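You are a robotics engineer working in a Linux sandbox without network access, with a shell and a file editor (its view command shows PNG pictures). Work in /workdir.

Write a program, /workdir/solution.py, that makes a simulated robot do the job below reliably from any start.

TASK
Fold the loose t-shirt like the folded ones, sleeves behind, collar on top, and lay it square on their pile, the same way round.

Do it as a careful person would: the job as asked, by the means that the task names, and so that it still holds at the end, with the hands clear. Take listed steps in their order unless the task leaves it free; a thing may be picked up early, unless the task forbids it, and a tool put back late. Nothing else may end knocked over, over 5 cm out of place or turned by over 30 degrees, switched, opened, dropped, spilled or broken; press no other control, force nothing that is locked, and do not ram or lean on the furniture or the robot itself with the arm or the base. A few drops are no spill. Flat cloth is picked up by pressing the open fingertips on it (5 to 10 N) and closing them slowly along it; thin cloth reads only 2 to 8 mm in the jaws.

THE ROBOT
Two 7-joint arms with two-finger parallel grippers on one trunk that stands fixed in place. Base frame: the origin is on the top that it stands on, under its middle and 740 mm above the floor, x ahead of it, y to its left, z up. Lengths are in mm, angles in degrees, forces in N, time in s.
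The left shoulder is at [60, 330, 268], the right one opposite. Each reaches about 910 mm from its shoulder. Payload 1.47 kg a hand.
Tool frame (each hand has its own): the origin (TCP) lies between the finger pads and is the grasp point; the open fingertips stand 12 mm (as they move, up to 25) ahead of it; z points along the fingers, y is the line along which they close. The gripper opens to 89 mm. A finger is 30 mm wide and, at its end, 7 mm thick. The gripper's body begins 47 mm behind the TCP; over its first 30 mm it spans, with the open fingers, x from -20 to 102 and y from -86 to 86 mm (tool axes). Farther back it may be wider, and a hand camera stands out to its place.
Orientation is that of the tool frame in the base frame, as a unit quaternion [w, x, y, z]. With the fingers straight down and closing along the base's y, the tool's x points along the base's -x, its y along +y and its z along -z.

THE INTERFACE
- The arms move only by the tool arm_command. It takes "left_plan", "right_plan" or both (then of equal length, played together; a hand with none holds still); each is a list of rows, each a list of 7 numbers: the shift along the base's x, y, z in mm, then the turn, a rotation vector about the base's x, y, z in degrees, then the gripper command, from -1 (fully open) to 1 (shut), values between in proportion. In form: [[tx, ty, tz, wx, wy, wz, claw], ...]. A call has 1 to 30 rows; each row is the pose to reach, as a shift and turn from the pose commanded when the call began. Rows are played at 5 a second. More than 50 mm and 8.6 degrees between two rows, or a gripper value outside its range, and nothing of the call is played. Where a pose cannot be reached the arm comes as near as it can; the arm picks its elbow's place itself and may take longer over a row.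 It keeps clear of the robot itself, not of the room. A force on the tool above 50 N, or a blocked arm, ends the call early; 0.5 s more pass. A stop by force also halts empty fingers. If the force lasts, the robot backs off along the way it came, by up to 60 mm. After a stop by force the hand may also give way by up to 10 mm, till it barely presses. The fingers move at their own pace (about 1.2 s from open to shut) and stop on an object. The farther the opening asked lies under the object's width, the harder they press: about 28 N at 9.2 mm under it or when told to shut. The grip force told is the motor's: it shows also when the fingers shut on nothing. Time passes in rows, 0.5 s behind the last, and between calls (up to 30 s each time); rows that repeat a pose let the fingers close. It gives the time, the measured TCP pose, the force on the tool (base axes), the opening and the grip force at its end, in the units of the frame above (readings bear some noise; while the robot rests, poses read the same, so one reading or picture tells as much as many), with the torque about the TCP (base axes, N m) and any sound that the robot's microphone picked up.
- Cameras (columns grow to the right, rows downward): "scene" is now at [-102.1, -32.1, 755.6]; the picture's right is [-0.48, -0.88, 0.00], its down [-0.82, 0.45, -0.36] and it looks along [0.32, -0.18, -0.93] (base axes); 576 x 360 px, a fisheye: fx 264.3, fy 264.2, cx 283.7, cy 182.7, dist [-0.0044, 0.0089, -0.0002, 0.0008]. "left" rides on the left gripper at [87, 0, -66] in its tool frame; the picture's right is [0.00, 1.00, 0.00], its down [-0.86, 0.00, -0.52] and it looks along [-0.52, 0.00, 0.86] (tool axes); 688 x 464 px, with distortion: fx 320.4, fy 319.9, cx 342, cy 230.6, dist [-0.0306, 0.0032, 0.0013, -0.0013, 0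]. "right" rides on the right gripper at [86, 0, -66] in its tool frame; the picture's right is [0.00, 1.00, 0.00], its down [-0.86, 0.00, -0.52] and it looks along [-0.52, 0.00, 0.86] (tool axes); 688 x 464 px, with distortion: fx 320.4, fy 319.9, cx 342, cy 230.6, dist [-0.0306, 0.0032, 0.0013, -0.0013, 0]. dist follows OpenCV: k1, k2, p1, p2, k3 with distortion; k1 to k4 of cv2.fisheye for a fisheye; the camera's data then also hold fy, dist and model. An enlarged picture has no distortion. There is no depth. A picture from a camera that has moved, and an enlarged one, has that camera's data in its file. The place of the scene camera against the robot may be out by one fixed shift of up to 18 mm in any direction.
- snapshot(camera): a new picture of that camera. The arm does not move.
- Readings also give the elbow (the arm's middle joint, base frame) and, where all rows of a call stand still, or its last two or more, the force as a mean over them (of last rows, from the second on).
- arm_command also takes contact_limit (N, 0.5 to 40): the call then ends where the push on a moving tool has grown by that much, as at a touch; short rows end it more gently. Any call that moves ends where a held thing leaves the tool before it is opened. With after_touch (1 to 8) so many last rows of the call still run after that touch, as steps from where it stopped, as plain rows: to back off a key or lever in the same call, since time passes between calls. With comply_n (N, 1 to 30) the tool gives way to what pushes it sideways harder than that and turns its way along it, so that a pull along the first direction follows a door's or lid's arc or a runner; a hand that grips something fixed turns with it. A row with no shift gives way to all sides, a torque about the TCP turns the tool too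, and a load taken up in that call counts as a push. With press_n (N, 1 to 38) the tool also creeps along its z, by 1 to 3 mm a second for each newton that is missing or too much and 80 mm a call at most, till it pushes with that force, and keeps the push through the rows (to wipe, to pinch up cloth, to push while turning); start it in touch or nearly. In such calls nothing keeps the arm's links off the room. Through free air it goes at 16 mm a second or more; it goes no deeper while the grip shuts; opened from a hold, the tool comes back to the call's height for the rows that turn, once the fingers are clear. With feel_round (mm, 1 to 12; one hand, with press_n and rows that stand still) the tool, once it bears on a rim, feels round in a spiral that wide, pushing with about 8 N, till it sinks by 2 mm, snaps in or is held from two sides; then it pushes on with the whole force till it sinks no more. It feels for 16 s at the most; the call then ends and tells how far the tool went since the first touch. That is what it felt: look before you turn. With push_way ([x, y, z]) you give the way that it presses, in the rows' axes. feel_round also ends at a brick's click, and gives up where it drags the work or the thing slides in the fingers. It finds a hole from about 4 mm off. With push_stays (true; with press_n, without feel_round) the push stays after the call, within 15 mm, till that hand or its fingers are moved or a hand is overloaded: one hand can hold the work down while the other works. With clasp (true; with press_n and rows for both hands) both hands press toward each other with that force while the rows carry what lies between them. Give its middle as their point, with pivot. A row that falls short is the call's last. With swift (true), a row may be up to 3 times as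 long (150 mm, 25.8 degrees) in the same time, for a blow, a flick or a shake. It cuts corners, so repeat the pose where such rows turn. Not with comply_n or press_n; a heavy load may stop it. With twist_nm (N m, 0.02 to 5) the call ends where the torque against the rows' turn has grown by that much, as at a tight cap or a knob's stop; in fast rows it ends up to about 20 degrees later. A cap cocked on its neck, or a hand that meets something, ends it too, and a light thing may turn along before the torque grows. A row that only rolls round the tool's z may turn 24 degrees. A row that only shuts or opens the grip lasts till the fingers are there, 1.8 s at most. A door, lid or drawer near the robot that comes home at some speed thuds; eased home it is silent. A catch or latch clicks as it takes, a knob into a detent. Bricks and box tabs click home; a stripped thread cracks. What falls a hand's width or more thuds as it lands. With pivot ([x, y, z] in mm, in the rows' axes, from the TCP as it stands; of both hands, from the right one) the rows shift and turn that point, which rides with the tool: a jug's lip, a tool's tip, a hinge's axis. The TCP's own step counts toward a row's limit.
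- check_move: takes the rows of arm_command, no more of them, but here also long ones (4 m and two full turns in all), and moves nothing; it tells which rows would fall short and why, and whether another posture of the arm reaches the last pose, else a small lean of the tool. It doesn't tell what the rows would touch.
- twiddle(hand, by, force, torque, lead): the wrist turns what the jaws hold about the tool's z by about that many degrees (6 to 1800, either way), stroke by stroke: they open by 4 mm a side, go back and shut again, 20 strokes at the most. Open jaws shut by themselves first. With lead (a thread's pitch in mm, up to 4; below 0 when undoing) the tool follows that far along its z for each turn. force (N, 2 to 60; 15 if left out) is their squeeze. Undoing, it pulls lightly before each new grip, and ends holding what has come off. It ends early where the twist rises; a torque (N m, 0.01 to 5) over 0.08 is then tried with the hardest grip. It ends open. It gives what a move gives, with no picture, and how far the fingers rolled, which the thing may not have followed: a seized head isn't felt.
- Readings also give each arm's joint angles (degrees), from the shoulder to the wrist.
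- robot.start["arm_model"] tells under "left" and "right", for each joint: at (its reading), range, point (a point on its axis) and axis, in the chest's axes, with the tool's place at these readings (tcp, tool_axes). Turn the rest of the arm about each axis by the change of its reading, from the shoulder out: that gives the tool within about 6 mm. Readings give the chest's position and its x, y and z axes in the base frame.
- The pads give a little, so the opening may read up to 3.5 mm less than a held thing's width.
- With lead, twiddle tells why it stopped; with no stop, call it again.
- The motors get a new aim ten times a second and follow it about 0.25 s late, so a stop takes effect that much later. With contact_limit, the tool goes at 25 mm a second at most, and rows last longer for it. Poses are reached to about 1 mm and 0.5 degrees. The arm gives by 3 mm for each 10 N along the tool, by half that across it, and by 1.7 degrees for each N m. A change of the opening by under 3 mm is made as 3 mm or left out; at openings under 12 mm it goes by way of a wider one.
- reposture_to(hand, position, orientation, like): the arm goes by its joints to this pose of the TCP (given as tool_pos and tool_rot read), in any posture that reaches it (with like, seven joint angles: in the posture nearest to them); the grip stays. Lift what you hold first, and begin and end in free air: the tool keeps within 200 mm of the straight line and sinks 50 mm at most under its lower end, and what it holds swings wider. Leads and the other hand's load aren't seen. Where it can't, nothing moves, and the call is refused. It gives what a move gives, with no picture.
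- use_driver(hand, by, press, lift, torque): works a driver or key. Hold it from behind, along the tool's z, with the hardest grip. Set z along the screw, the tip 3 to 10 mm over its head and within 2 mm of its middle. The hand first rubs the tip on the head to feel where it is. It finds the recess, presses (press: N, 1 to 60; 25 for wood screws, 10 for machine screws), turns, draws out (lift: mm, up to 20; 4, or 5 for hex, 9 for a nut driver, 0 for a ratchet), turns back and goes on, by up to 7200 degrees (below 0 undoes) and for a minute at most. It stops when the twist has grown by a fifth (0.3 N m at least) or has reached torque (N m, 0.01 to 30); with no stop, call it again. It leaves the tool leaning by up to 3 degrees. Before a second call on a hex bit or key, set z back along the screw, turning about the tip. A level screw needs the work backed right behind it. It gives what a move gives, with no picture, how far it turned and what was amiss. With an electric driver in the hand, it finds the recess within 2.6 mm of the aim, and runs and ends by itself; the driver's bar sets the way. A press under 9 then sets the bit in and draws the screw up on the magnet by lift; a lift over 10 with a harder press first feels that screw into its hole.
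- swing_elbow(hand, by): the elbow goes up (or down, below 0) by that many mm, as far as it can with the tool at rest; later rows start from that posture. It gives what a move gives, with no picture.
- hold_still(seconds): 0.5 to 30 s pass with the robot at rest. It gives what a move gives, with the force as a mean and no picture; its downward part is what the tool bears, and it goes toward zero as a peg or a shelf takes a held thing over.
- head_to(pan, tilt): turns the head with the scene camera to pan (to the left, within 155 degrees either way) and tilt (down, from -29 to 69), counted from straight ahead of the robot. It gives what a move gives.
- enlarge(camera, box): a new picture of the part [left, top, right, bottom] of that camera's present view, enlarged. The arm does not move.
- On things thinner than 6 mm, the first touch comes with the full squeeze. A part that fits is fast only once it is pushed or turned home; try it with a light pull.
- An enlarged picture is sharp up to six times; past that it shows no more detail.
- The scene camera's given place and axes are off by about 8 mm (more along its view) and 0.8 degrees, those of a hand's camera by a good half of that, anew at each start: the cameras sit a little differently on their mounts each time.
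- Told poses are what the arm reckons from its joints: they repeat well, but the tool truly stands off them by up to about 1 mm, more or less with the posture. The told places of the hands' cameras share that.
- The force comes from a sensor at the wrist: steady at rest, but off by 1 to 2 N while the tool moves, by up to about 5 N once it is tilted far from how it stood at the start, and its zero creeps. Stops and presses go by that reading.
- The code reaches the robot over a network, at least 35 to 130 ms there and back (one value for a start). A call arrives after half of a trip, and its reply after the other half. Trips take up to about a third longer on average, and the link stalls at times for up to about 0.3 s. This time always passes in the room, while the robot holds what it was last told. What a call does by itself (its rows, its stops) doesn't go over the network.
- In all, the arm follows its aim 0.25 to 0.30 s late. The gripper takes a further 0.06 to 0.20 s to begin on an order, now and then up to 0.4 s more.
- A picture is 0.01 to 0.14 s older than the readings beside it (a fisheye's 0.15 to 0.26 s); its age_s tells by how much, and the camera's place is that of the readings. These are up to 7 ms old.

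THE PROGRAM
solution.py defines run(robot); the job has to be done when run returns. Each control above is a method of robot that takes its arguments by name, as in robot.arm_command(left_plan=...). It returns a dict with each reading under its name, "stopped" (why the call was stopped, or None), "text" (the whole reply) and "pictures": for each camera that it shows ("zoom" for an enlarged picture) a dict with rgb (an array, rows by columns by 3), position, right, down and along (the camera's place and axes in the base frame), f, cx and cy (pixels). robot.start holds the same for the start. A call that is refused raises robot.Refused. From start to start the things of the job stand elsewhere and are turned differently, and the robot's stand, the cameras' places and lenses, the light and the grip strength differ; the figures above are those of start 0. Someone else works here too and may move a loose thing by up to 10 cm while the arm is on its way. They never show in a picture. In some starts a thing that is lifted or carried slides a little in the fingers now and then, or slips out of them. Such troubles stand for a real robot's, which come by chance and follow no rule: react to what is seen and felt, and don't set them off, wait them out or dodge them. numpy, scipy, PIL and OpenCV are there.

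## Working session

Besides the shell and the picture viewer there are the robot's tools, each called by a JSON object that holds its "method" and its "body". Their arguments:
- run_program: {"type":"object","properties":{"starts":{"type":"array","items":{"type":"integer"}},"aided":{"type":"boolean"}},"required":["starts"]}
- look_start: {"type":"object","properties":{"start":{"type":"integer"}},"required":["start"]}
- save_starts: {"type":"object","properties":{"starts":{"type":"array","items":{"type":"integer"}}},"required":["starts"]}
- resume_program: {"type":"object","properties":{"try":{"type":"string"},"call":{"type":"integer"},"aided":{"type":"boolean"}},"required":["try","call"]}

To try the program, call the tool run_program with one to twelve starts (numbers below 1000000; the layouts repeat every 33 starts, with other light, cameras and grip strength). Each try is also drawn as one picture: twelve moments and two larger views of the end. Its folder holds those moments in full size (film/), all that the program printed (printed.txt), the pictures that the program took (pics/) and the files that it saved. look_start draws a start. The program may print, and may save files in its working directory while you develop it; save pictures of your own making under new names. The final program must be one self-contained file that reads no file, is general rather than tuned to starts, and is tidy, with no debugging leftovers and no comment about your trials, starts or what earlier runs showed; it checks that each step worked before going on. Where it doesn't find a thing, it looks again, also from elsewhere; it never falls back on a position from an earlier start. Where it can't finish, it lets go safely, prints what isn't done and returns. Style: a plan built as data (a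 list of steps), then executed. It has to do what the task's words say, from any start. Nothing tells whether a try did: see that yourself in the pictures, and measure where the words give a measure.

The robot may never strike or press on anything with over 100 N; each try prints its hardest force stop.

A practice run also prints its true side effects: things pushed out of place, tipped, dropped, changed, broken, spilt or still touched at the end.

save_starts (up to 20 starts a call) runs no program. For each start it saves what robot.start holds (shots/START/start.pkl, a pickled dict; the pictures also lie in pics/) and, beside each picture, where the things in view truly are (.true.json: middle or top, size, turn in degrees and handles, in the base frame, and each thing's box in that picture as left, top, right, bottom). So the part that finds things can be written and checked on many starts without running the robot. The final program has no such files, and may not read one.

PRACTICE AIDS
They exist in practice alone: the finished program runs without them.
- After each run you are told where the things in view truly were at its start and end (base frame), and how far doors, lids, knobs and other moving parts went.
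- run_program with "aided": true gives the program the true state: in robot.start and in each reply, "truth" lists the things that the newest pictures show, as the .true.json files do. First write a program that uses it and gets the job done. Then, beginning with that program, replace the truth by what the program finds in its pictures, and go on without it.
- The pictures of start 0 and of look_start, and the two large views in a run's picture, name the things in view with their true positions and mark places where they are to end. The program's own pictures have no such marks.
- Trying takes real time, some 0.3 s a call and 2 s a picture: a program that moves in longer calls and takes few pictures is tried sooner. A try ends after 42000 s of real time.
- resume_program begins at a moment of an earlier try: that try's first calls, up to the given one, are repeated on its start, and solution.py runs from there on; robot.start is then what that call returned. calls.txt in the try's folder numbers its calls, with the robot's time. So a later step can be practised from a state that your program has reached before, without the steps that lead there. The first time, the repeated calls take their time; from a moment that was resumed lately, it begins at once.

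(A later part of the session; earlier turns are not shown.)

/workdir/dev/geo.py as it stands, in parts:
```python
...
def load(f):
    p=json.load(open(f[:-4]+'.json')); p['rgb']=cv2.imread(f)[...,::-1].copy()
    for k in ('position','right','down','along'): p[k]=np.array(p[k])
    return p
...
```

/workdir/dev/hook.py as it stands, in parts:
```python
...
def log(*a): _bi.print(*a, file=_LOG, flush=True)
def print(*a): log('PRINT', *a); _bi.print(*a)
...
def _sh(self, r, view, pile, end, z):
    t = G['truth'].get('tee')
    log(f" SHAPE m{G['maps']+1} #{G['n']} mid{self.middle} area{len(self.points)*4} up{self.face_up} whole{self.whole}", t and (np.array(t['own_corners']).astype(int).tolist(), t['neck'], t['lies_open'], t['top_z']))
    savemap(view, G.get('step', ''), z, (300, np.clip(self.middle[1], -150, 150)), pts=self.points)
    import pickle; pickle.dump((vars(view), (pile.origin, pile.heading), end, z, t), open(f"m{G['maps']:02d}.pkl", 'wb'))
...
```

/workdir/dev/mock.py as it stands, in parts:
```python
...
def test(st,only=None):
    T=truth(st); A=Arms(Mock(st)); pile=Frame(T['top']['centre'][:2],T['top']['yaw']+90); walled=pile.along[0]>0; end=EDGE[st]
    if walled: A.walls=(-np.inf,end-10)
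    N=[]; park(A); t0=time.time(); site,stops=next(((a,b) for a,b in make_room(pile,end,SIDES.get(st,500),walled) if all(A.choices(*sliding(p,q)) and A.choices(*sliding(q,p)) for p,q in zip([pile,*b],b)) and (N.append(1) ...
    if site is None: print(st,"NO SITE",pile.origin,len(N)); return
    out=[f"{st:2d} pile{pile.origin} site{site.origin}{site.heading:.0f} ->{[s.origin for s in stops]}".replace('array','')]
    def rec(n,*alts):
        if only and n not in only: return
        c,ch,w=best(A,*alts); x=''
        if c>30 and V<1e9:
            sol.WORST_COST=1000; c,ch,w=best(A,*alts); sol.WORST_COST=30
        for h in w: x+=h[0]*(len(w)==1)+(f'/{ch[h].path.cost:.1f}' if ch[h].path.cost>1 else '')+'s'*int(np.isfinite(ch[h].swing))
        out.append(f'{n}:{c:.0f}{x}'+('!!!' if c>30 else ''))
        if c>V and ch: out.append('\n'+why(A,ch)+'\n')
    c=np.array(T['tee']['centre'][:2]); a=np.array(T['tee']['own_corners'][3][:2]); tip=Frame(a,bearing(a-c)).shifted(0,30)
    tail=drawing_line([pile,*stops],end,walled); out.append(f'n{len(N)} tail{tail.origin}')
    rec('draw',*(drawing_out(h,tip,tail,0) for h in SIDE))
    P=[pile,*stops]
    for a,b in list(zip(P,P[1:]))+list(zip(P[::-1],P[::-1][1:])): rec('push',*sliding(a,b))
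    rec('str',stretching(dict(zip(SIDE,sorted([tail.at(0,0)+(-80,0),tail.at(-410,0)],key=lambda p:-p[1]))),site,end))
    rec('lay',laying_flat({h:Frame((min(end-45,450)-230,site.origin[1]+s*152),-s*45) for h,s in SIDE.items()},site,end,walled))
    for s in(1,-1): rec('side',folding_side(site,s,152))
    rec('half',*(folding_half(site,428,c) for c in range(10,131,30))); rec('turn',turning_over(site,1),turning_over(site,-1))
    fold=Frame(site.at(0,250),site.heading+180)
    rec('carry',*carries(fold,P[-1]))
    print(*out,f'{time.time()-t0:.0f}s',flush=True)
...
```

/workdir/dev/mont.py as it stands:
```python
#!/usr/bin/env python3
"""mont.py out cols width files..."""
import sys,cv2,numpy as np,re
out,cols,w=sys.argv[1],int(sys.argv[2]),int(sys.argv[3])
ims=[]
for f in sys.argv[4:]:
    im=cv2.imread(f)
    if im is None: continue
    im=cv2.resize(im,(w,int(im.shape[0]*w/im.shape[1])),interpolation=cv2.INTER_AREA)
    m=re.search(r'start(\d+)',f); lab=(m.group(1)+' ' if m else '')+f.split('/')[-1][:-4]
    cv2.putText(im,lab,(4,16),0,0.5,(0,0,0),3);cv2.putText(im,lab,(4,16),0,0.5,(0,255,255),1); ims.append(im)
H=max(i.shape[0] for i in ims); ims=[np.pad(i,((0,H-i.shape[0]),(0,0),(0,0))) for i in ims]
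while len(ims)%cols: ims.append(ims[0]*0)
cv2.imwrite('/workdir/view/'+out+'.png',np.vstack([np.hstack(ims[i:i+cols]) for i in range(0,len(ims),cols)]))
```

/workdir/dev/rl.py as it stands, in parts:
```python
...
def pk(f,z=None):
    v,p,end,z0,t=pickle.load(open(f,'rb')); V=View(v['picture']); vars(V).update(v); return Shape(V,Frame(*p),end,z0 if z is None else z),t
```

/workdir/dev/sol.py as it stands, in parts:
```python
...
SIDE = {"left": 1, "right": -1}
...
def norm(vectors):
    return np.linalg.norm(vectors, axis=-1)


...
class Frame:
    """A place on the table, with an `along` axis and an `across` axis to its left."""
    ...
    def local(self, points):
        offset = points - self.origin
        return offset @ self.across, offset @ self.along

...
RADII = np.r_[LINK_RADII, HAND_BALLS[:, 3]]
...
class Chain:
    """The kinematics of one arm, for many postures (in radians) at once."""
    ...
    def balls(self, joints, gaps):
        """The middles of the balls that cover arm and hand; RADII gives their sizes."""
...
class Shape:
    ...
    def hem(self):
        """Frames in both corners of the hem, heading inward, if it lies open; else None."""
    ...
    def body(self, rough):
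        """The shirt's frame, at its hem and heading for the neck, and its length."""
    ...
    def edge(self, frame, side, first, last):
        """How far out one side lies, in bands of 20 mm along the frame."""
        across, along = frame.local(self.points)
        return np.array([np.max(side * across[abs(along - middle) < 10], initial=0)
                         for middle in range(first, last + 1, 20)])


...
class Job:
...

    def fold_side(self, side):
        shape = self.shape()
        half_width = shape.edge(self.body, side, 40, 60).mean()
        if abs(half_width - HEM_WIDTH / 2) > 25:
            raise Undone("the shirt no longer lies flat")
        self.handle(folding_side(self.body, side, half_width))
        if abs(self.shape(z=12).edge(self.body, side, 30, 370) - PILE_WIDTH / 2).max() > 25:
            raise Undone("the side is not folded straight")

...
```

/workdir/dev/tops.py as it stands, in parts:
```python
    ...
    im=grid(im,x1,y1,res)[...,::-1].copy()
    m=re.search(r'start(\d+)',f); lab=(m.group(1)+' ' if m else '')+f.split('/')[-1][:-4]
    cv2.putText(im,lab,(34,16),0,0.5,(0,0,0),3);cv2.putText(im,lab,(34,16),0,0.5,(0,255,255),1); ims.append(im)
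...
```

View /workdir/view/a.png

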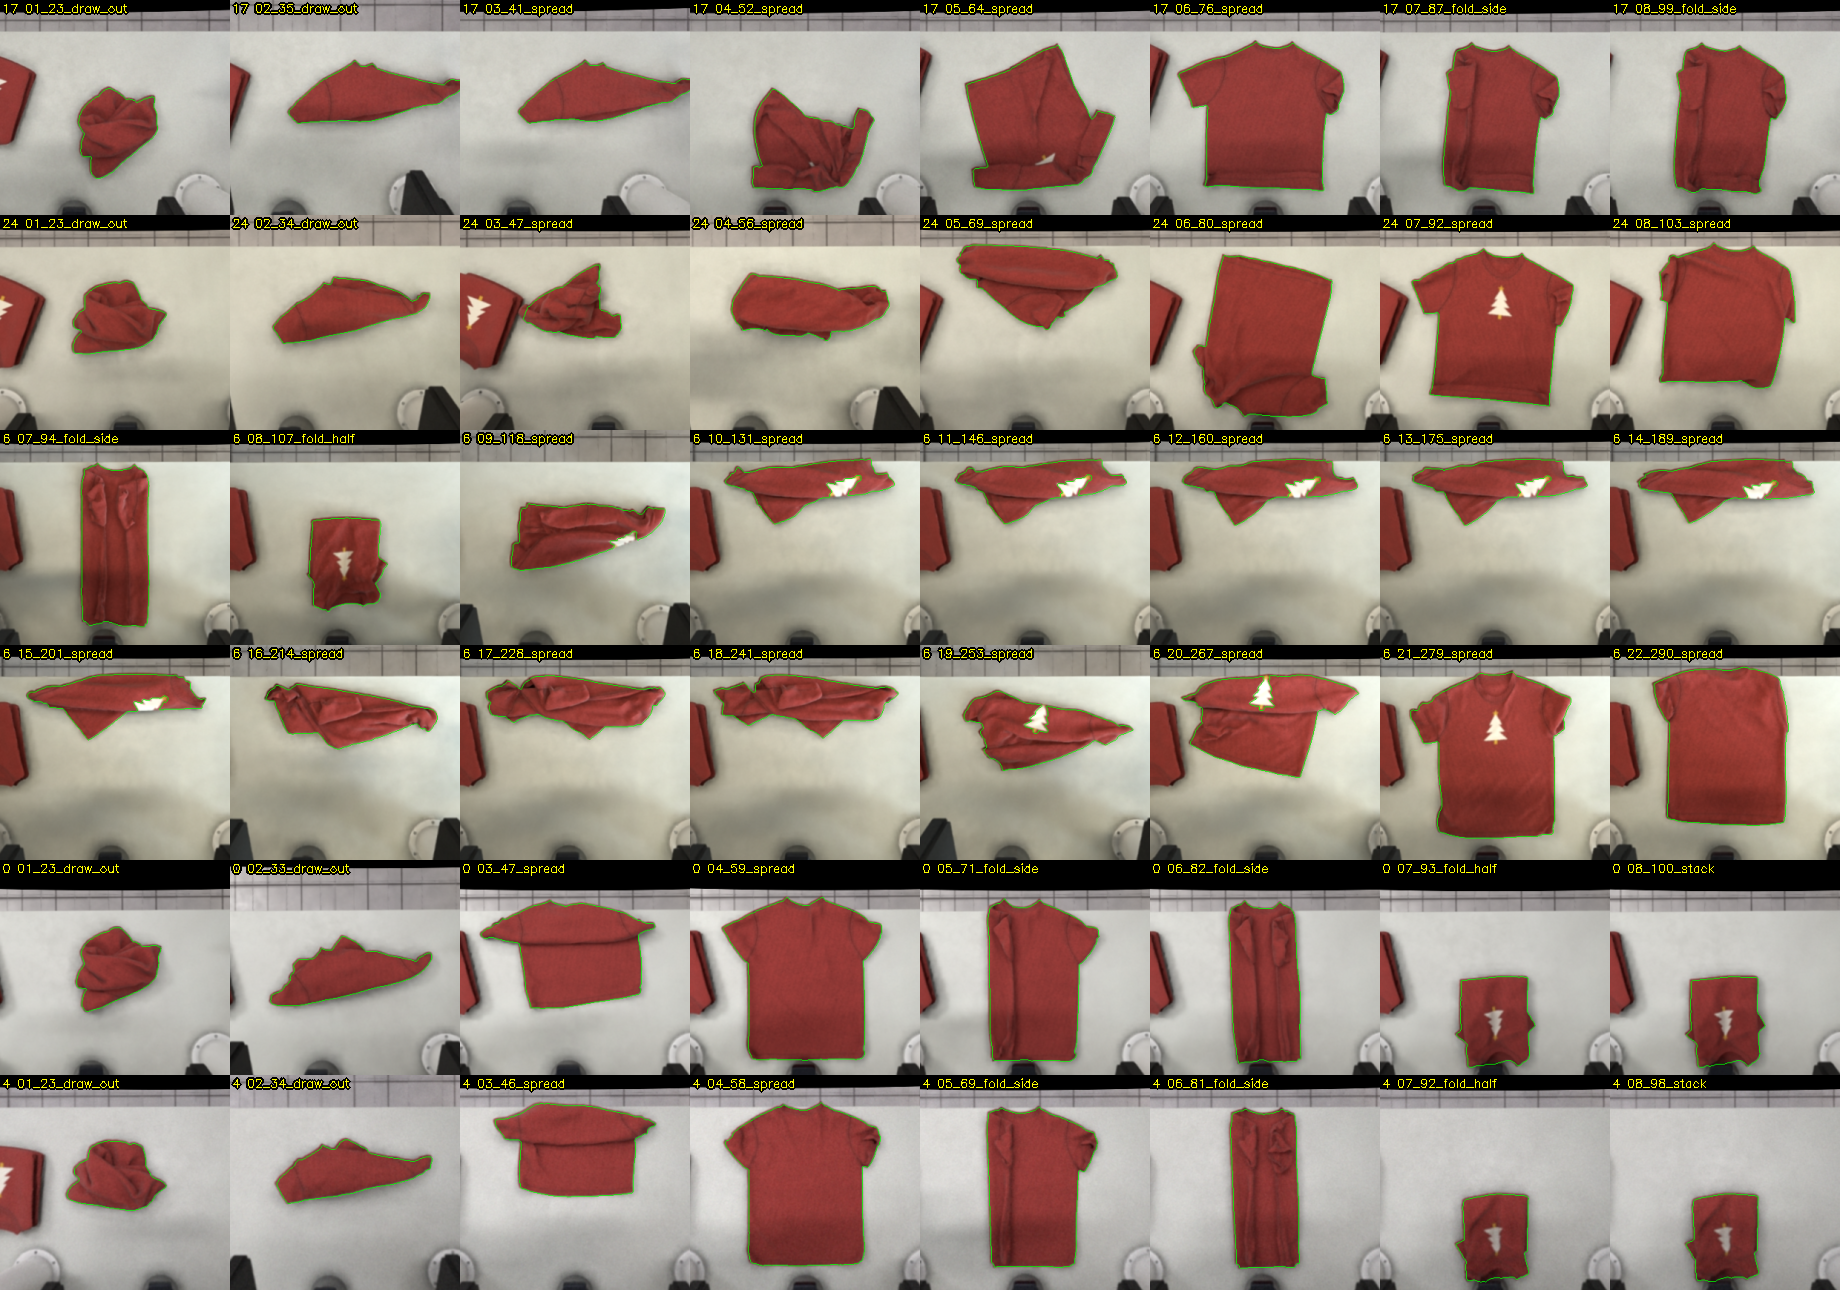

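```bash
cd /workdir/dev; python3 mont.py a 3 600 ../runs/017_start6/film/03_* ../runs/017_start6/film/00_* ../shots/6/pics/*scene.png; cat > dbg.py <<'E'
from sol import *; import pickle
np.set_printoptions(precision=0,suppress=True,linewidth=200)
st=pickle.load(open('/workdir/shots/6/start.pkl','rb'))
c=Chain('right',st); print(np.c_[c.balls(np.radians([[41,-53,25,168,27,61,120.]]),[20])[0],RADII][3:11].astype(int).tolist())
E
python3 dbg.py; grep -A3 -m1 "PRINT Setback" ../runs/017_start6/log.txt | cut -c1-200 | tail -3; grep "plan.*fold_half" ../runs/017_start6/log.txt
```

```text
[[59, -330, 267, 55], [7, -269, 267, 50], [-58, -327, 334, 50], [-12, -392, 340, 50], [-66, -440, 394, 50], [-109, -448, 482, 65], [-76, -370, 523, 60], [-15, -305, 480, 50]]
  #102 arm_ r1 t241.2 l[153,57,135] F[-0.4,0.0,0.5] g0.0 q[52,-34,20,163,18,46,147] 
  #103 arm_ r2 t244.4 l[153,57,197] F[-0.7,0.1,0.5] g45.0 q[51,-41,18,156,16,60,147] r[150,-108,197] F[0.3,0.0,-0.2] g45.3 q[43,-56,20,163,21,69,123] STOP stopped in row 3 (right hand): the arm was bl
PRINT Setback while letting go: stopped in row 3 (right hand): the arm was blocked (upper arm on something outside); the commanded pose is now the measured one.
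 plan _run_code fold_half cost 7.0 l:pc0.5,swnan,k[466, 48, 131, 89, 0, -4] r:pc2.4,swnan,k[465, -108, 131, -76, -1, 4]
 plan _run_code fold_half cost 2.5 l:pc0.7,swnan,k[471, 73, 131, 92, 0, -4] r:pc0.7,swnan,k[478, -83, 131, -88, 0, 4]
```

View /workdir/view/a.png

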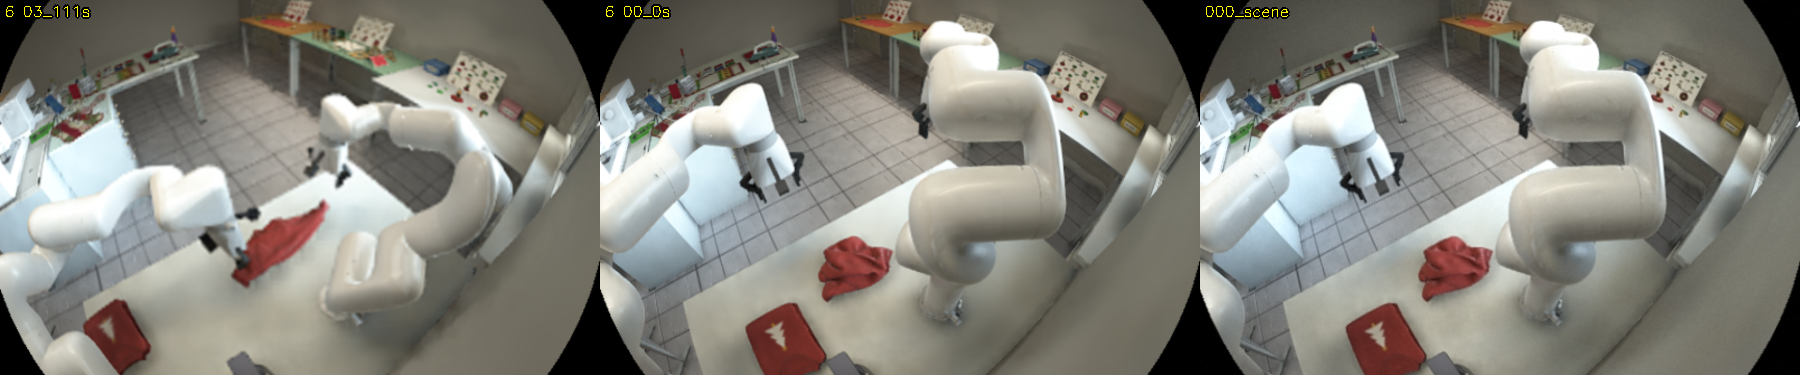

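```bash
cd /workdir/dev; cat rl.py; cat > dbg.py <<'E'
from rl import *
import re
for f in sorted(glob.glob('/workdir/runs/01[67]_start*/m*.pkl')):
    tag=glob.glob(f[:-4]+'_*.png')[0]
    if not ('spread' in tag or 'draw' in tag): continue
    S,t=pk(f); h=S.hem()
    if not t: continue
    c=np.array(t['own_corners'])[:2,:2]; true_open=abs(norm(c[0]-c[1])-300)<25
    key=(f.split('/')[-2],tuple(np.round(S.middle/3)))
    if key==globals().get('last'): continue
    last=key
    if h or true_open:
        o=f.split('/')[-2].replace('_start',':')[1:]+f[-7:-4]
        if h:
            p=np.array([k.origin for k in h]); e=min(norm(p-c).max(),norm(p[::-1]-c).max()); fr=Frame(p.mean(0),h[0].heading+45); a,l=fr.local(S.points)
            o+=f' e{e:.0f} d{norm(p[0]-p[1]):.0f} w{np.ptp(a[abs(l-95)<15]):.0f}'
            if t['lies_open']>.75:
                b,L=S.body(fr); o+=f" L{L:.0f} T{norm(c.mean(0)-t['neck'][:2]):.0f} z{max(k[2] for k in t['own_corners'][:2]):.0f} A{len(S.points)*4//1000}"
        else: o+=' MISS'
        print(o,end=' | ')
st=pickle.load(open('/workdir/shots/6/start.pkl','rb')); C={h[0]:Chain(h,st) for h in SIDE}
print()
for f in sorted(glob.glob('/workdir/runs/01[67]_start*/log.txt')):
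    if int(re.search(r'start(\d+)',f)[1]) in (5,7,8,10,21,22,23): continue
    w={}
    for l in open(f):
        if l.startswith(' plan'): step=l.split(' cost')[0].split()[-1]
        for h,q in re.findall(r' ([lr])\[[^]]*\] F\S+ g\S+ q(\[[^]]*\])',l):
            x=(C[h].balls(np.radians([eval(q)]),[20])[0][:,0]-RADII).min()
            if x<-125: w[step]=min(w.get(step,0),int(x))
    if w: print(f.split('/')[-2],w)
E
python3 dbg.py
```

```text
"""helpers to reload what a run saw"""
import re,glob,numpy as np
from sol import *
from geo import load
F=lambda x,y,h:Frame((x,y),h)
Frame.__repr__ = lambda f: f"F({f.origin[0]:.1f},{f.origin[1]:.1f},{f.heading:.1f})"
np.set_printoptions(precision=1,suppress=True,linewidth=220)
def shapes(d):
    """[(map number, call, state, truth text)]"""
    out=[]; st=None
    for l in open(d+'/log.txt'):
        if l.startswith(' STATE'): st=eval(l[7:],dict(np=np,F=F,array=np.array))
        m=re.match(r' PILE (F\(.*?\))',l)
        if m and st: st=dict(st,pile=eval(m[1]))
        m=re.match(r' SHAPE m(\d+) #(\d+).*?whole\w+ (.*)',l)
        if m: out.append((int(m[1]),int(m[2]),st,m[3]))
    return out
def view(d,call,st):
    f=glob.glob(f'{d}/pics/{call:03d}_*.png')[0]; return View(load(f),np.array(st['error'])*(st['hand'] in f))
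def shape(d,m,z=6):
    _,call,st,t=[s for s in shapes(d) if s[0]==m][0]; return Shape(view(d,call,st),st['pile'],st['table_end'],z),st,t
import pickle
def pk(f,z=None):
    v,p,end,z0,t=pickle.load(open(f,'rb')); V=View(v['picture']); vars(V).update(v); return Shape(V,Frame(*p),end,z0 if z is None else z),t
16:0m03 e7 d306 w318 | 16:0m04 e10 d294 w316 L437 T410 z11 A141 | 16:11m03 e18 d292 w314 | 16:19m03 e4 d292 w315 | 16:19m04 e5 d298 w315 L436 T409 z11 A139 | 16:21m05 e5 d302 w318 | 16:21m06 e5 d298 w320 L439 T421 z9 A140 | 16:22m03 e4 d304 w316 | 16:22m04 e9 d294 w320 L435 T410 z18 A139 | 16:28m04 e8 d301 w319 | 16:28m05 e6 d300 w321 L440 T412 z12 A143 | 16:3m04 e2 d304 w314 | 16:3m05 e9 d290 w310 L437 T405 z11 A140 | 16:30m03 e3 d300 w318 | 16:30m04 e6 d294 w314 L436 T413 z12 A141 | 16:5m04 e5 d306 w318 | 16:5m05 e11 d298 w324 L439 T412 z5 A140 | 16:7m03 e7 d301 w370 | 16:7m04 e11 d294 w325 L439 T413 z11 A142 | 17:0m03 e9 d297 w320 | 17:0m04 e9 d300 w312 L437 T407 z12 A139 | 17:1m03 e8 d294 w314 | 17:1m04 e24 d290 w312 L438 T404 z11 A144 | 17:10m04 e8 d294 w312 | 17:10m05 e34 d320 w310 | 17:10m06 e25 d308 w318 L382 T347 z23 A122 | 17:16m03 e4 d304 w316 | 17:16m04 e10 d294 w318 L435 T408 z10 A142 | 17:17m02 e114 d259 w251 | 17:17m03 e114 d262 w246 | 17:17m04 e272 d252 w294 | 17:17m05 e11 d270 w291 | 17:17m06 e49 d320 w316 L393 T339 z19 A129 | 17:18m04 e11 d297 w312 | 17:18m05 e20 d292 w306 L431 T404 z8 A134 | 17:22m04 e6 d294 w316 | 17:22m05 e39 d314 w315 L397 T361 z18 A119 | 17:22m07 e39 d314 w315 L397 T361 z18 A119 | 17:22m10 e39 d314 w315 L397 T361 z18 A119 | 17:22m11 e39 d314 w315 L397 T361 z18 A119 | 17:24m02 e144 d235 w256 | 17:24m05 e307 d306 w290 | 17:24m06 e4 d298 w307 L416 T390 z14 A124 | 17:24m07 e38 d322 w317 L400 T359 z17 A131 | 17:24m08 e32 d294 w318 L372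 T334 z10 A116 | 17:24m09 e28 d313 w320 L388 T336 z10 A122 | 17:24m10 e27 d307 w319 L387 T342 z10 A123 | 17:24m11 e26 d305 w319 L389 T337 z10 A122 | 17:3m04 e5 d292 w318 | 17:3m05 e7 d293 w310 L438 T409 z12 A139 | 17:4m03 e2 d300 w310 | 17:4m04 e5 d300 w308 L436 T407 z11 A137 | 17:5m02 e156 d250 w275 | 17:5m03 e75 d259 w164 | 17:6m04 e2 d306 w315 | 17:6m05 e10 d286 w315 L426 T407 z11 A136 | 17:6m20 e2 d307 w368 | 17:6m21 e10 d304 w306 L445 T419 z10 A142 | 17:6m22 e13 d312 w320 L421 T409 z10 A133 | 17:6m23 e12 d304 w324 L438 T413 z12 A139 | 
016_start0 {'look': -139, 'spread': -130, 'park': -136}
016_start1 {'look': -135, 'draw_out': -128}
016_start11 {'look': -133, 'draw_out': -140}
016_start19 {'look': -153, 'draw_out': -138, 'park': -129}
016_start28 {'look': -138, 'draw_out': -140, 'spread': -147, 'slide_pile': -127, 'park': -129}
016_start3 {'look': -141, 'draw_out': -129, 'spread': -125, 'fold_half': -136, 'slide_pile': -130}
016_start30 {'look': -143, 'fold_half': -137, 'park': -129}
016_start9 {'look': -139, 'draw_out': -128}
017_start0 {'look': -140, 'spread': -134, 'park': -138, 'fold_half': -138, 'NONE': -140}
017_start1 {'look': -141, 'fold_half': -138, 'park': -129}
017_start16 {'look': -138, 'fold_half': -126, 'NONE': -131}
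017_start17 {'look': -143, 'draw_out': -129, 'spread': -128, 'fold_half': -141, 'park': -129}
017_start18 {'look': -144, 'draw_out': -138, 'park': -129}
017_start24 {'look': -138, 'draw_out': -128, 'spread': -158, 'park': -138}
017_start3 {'look': -141, 'draw_out': -129, 'fold_half': -134, 'NONE': -141}
017_start4 {'look': -143, 'draw_out': -134, 'fold_half': -137, 'NONE': -141}
017_start6 {'look': -148, 'draw_out': -136, 'spread': -141, 'fold_half': -174}
```

```bash
cd /workdir/dev; cat > fin.py <<'E'
"""fin.py run starts: the shirt's true box against the top of the pile, from aided logs"""
import sys; from rl import *
for d in sorted(glob.glob(f'/workdir/runs/{sys.argv[1]}_start*'),key=lambda d:int(re.findall(r'start(\d+)',d)[0])):
    L=open(d+'/log.txt').read(); m=re.search(r'^END.*?(\{.*)',L,re.M)
    if not m: continue
    T=eval(m[1]); t=T['tee']; P=Frame(T['top']['centre'][:2],T['top']['yaw']+90)
    if norm(P.origin-t['centre'][:2])>80: continue
    c=np.array(t['corners']); a,l=P.local(c[:,:2]); e=norm(c[1:3,:2]-c[:2,:2]); k=re.findall(r'plan \S+ stack cost.*',L)
    print(d.split('start')[-1],'size',np.sort(e).round(),'across',np.sort(a).round(),'along',np.sort(l).round(),'neck',np.round(P.local(np.array(t['neck'][:2]))),t['neck'][2],'top',t['top_z'],re.findall(r'pc[\d.]+',k[-1]) if k else '')
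if len(sys.argv)>2: print(T)
E
python3 fin.py 017 v
```

```text
0 size [195. 222.] across [-95. -89.  94. 100.] along [-114. -109.   93.  108.] neck [ 13. 114.] 42.0 top 75.0 ['pc3.5', 'pc4.6']
1 size [183. 221.] across [-85. -81.  97.  98.] along [-120. -117.  105.  112.] neck [ 11. 116.] 42.0 top 74.0 ['pc0.8', 'pc2.1']
3 size [202. 212.] across [-104.  -81.   95.   98.] along [-115. -113.   96.  101.] neck [  5. 109.] 43.0 top 79.0 ['pc2.0', 'pc4.6']
6 size [209. 221.] across [-101.  -87.  100.  107.] along [-114. -110.   99.  107.] neck [ 15. 116.] 42.0 top 75.0 ['pc0.8', 'pc3.4']
17 size [179. 195.] across [-93. -86.  86.  96.] along [-122. -116.   71.   80.] neck [ 7. 80.] 43.0 top 81.0 ['pc0.4', 'pc1.8']
18 size [181. 229.] across [-81. -81.  99. 103.] along [-112. -111.  117.  119.] neck [ 17. 119.] 35.0 top 75.0 ['pc0.8', 'pc2.1']
24 size [176. 194.] across [-100.  -89.   72.   87.] along [-115. -108.   78.   84.] neck [ 7. 80.] 43.0 top 83.0 ['pc0.8', 'pc0.8']
{'tee': {'name': 'embroidered red t-shirt', 'centre': [326.0, 338.0, 58.0], 'corners': [[256.0, 455.0, 59.0], [195.0, 290.0, 59.0], [380.0, 231.0, 67.0], [438.0, 393.0, 59.0]], 'top_z': 83.0, 'own_corners': [[272.0, 310.0, 69.0], [329.0, 372.0, 62.0], [321.0, 409.0, 63.0], [268.0, 253.0, 33.0]], 'lies_open': 0.26, 'neck': [223.0, 365.0, 43.0]}, 'top': {'name': 'folded red t-shirt', 'centre': [300.0, 341.0, 31.0], 'size': [189.0, 229.0, 21.0], 'yaw': 68.0, 'tilt': 0, 'foot_top_z': [21.0, 42.0]}, 'low': {'name': 'folded red t-shirt', 'centre': [302.0, 333.0, 10.0], 'size': [189.0, 229.0, 21.0], 'yaw': 65.0, 'tilt': 0, 'foot_top_z': [-2.0, 22.0]}}
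```

View /workdir/runs/017_start1/film.png

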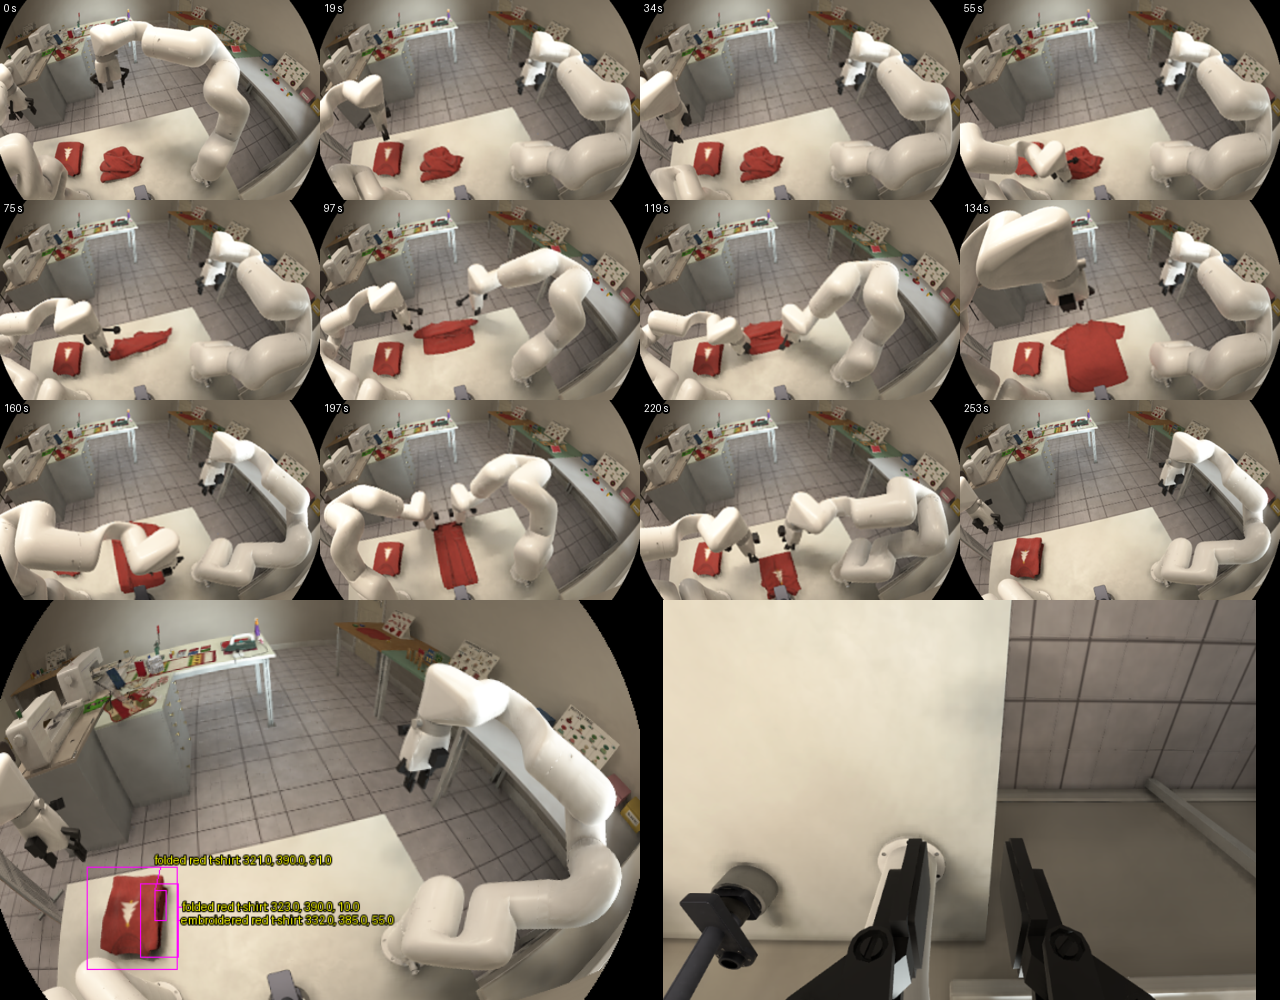

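```bash
cd /workdir/dev; cat > sides.py <<'E'
import sys; from rl import *
np.set_printoptions(precision=0)
for d in sorted(glob.glob(f'/workdir/runs/{sys.argv[1]}_start*')):
    fs=sorted(glob.glob(d+'/m*.png')); k=[i for i,f in enumerate(fs) if 'fold_half' in f and 'fold_side' in fs[i-1] and 'spread' in fs[i-3]]
    if not k: continue
    i=k[0]; o=[]; B=None
    for j in (i-3,i-2,i-1):
        S,t=pk(re.sub(r'(m\d+)_\d+_\w+.png',r'\1.pkl',fs[j]))
        if B is None: B,_=S.body(Frame((80,S.middle[1]),0))
        o.append(f"n{B.local(np.array(t['neck'][:2]))[0]:3.0f} "+' '.join(str(S.edge(B,s,40,380)[[0,5,10,16]].astype(int)) for s in (1,-1)))
    print(d[-11:].replace('_start',':'),*o,sep=' | ')
E
python3 sides.py '01[67]'
```

```text
016:19 | n -5 [160 157 155 219] [157 156 156 206] | n  4 [101 100 100  96] [135 141 145 183] | n-10 [83 85 86 83] [ 96 100  99  97]
016:21 | n -1 [163 161 160 190] [158 161 163 174] | n  5 [92 94 91 89] [141 145 162 168] | n-12 [74 77 75 72] [95 96 94 95]
016:22 | n -0 [159 160 161 182] [158 161 162 171] | n 15 [92 95 96 97] [135 142 163 160] | n  3 [75 80 83 84] [98 99 96 95]
016:28 | n  0 [165 164 161 215] [153 155 155 204] | n 12 [101 102 100  96] [133 137 143 180] | n -5 [81 84 83 79] [ 90  96  97 101]
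/016:3 | n -6 [157 155 151 214] [158 154 154 203] | n  7 [97 95 95 93] [138 140 188 190] | n -4 [77 79 81 81] [92 98 96 96]
016:30 | n  0 [158 154 152 204] [158 159 161 211] | n 12 [96 97 95 93] [135 141 156 184] | n -5 [77 80 78 76] [ 96 100  99  98]
/016:5 | n  1 [163 159 159 195] [160 162 164 172] | n  6 [90 92 90 90] [139 147 181 165] | n -9 [71 77 75 75] [ 98 100  96  96]
/016:7 | n -0 [153 159 161 201] [164 165 167 178] | n 11 [98 99 96 93] [140 145 189 160] | n -5 [80 83 79 77] [100  97  96  94]
/017:0 | n -6 [157 153 154 220] [156 158 157 207] | n  4 [95 96 96 99] [136 142 145 190] | n -5 [75 81 84 87] [100 102  97  92]
/017:1 | n -5 [158 156 154 205] [158 157 157 210] | n  5 [97 96 96 99] [136 141 193 193] | n-13 [78 79 79 79] [ 99 102  98  98]
017:16 | n -0 [160 156 156 215] [157 159 161 206] | n  7 [94 94 96 98] [139 145 153 185] | n -5 [78 80 84 88] [97 97 97 95]
017:18 | n -6 [154 152 152 207] [157 153 151 204] | n  3 [98 98 95 93] [137 139 148 174] | n-12 [76 78 77 75] [89 92 90 90]
/017:3 | n -6 [158 153 152 192] [152 156 156 209] | n -2 [ 97  99 101 100] [137 142 150 182] | n-15 [81 85 87 85] [95 99 97 98]
/017:4 | n -3 [155 151 149 192] [158 154 156 203] | n  4 [92 94 95 97] [136 140 162 192] | n-12 [73 77 77 80] [96 98 96 97]
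/017:6 | n  0 [162 156 155 207] [157 155 158 206] | n  5 [96 96 95 95] [139 143 158 176] | n -7 [78 80 81 83] [101  99  96  98]
```

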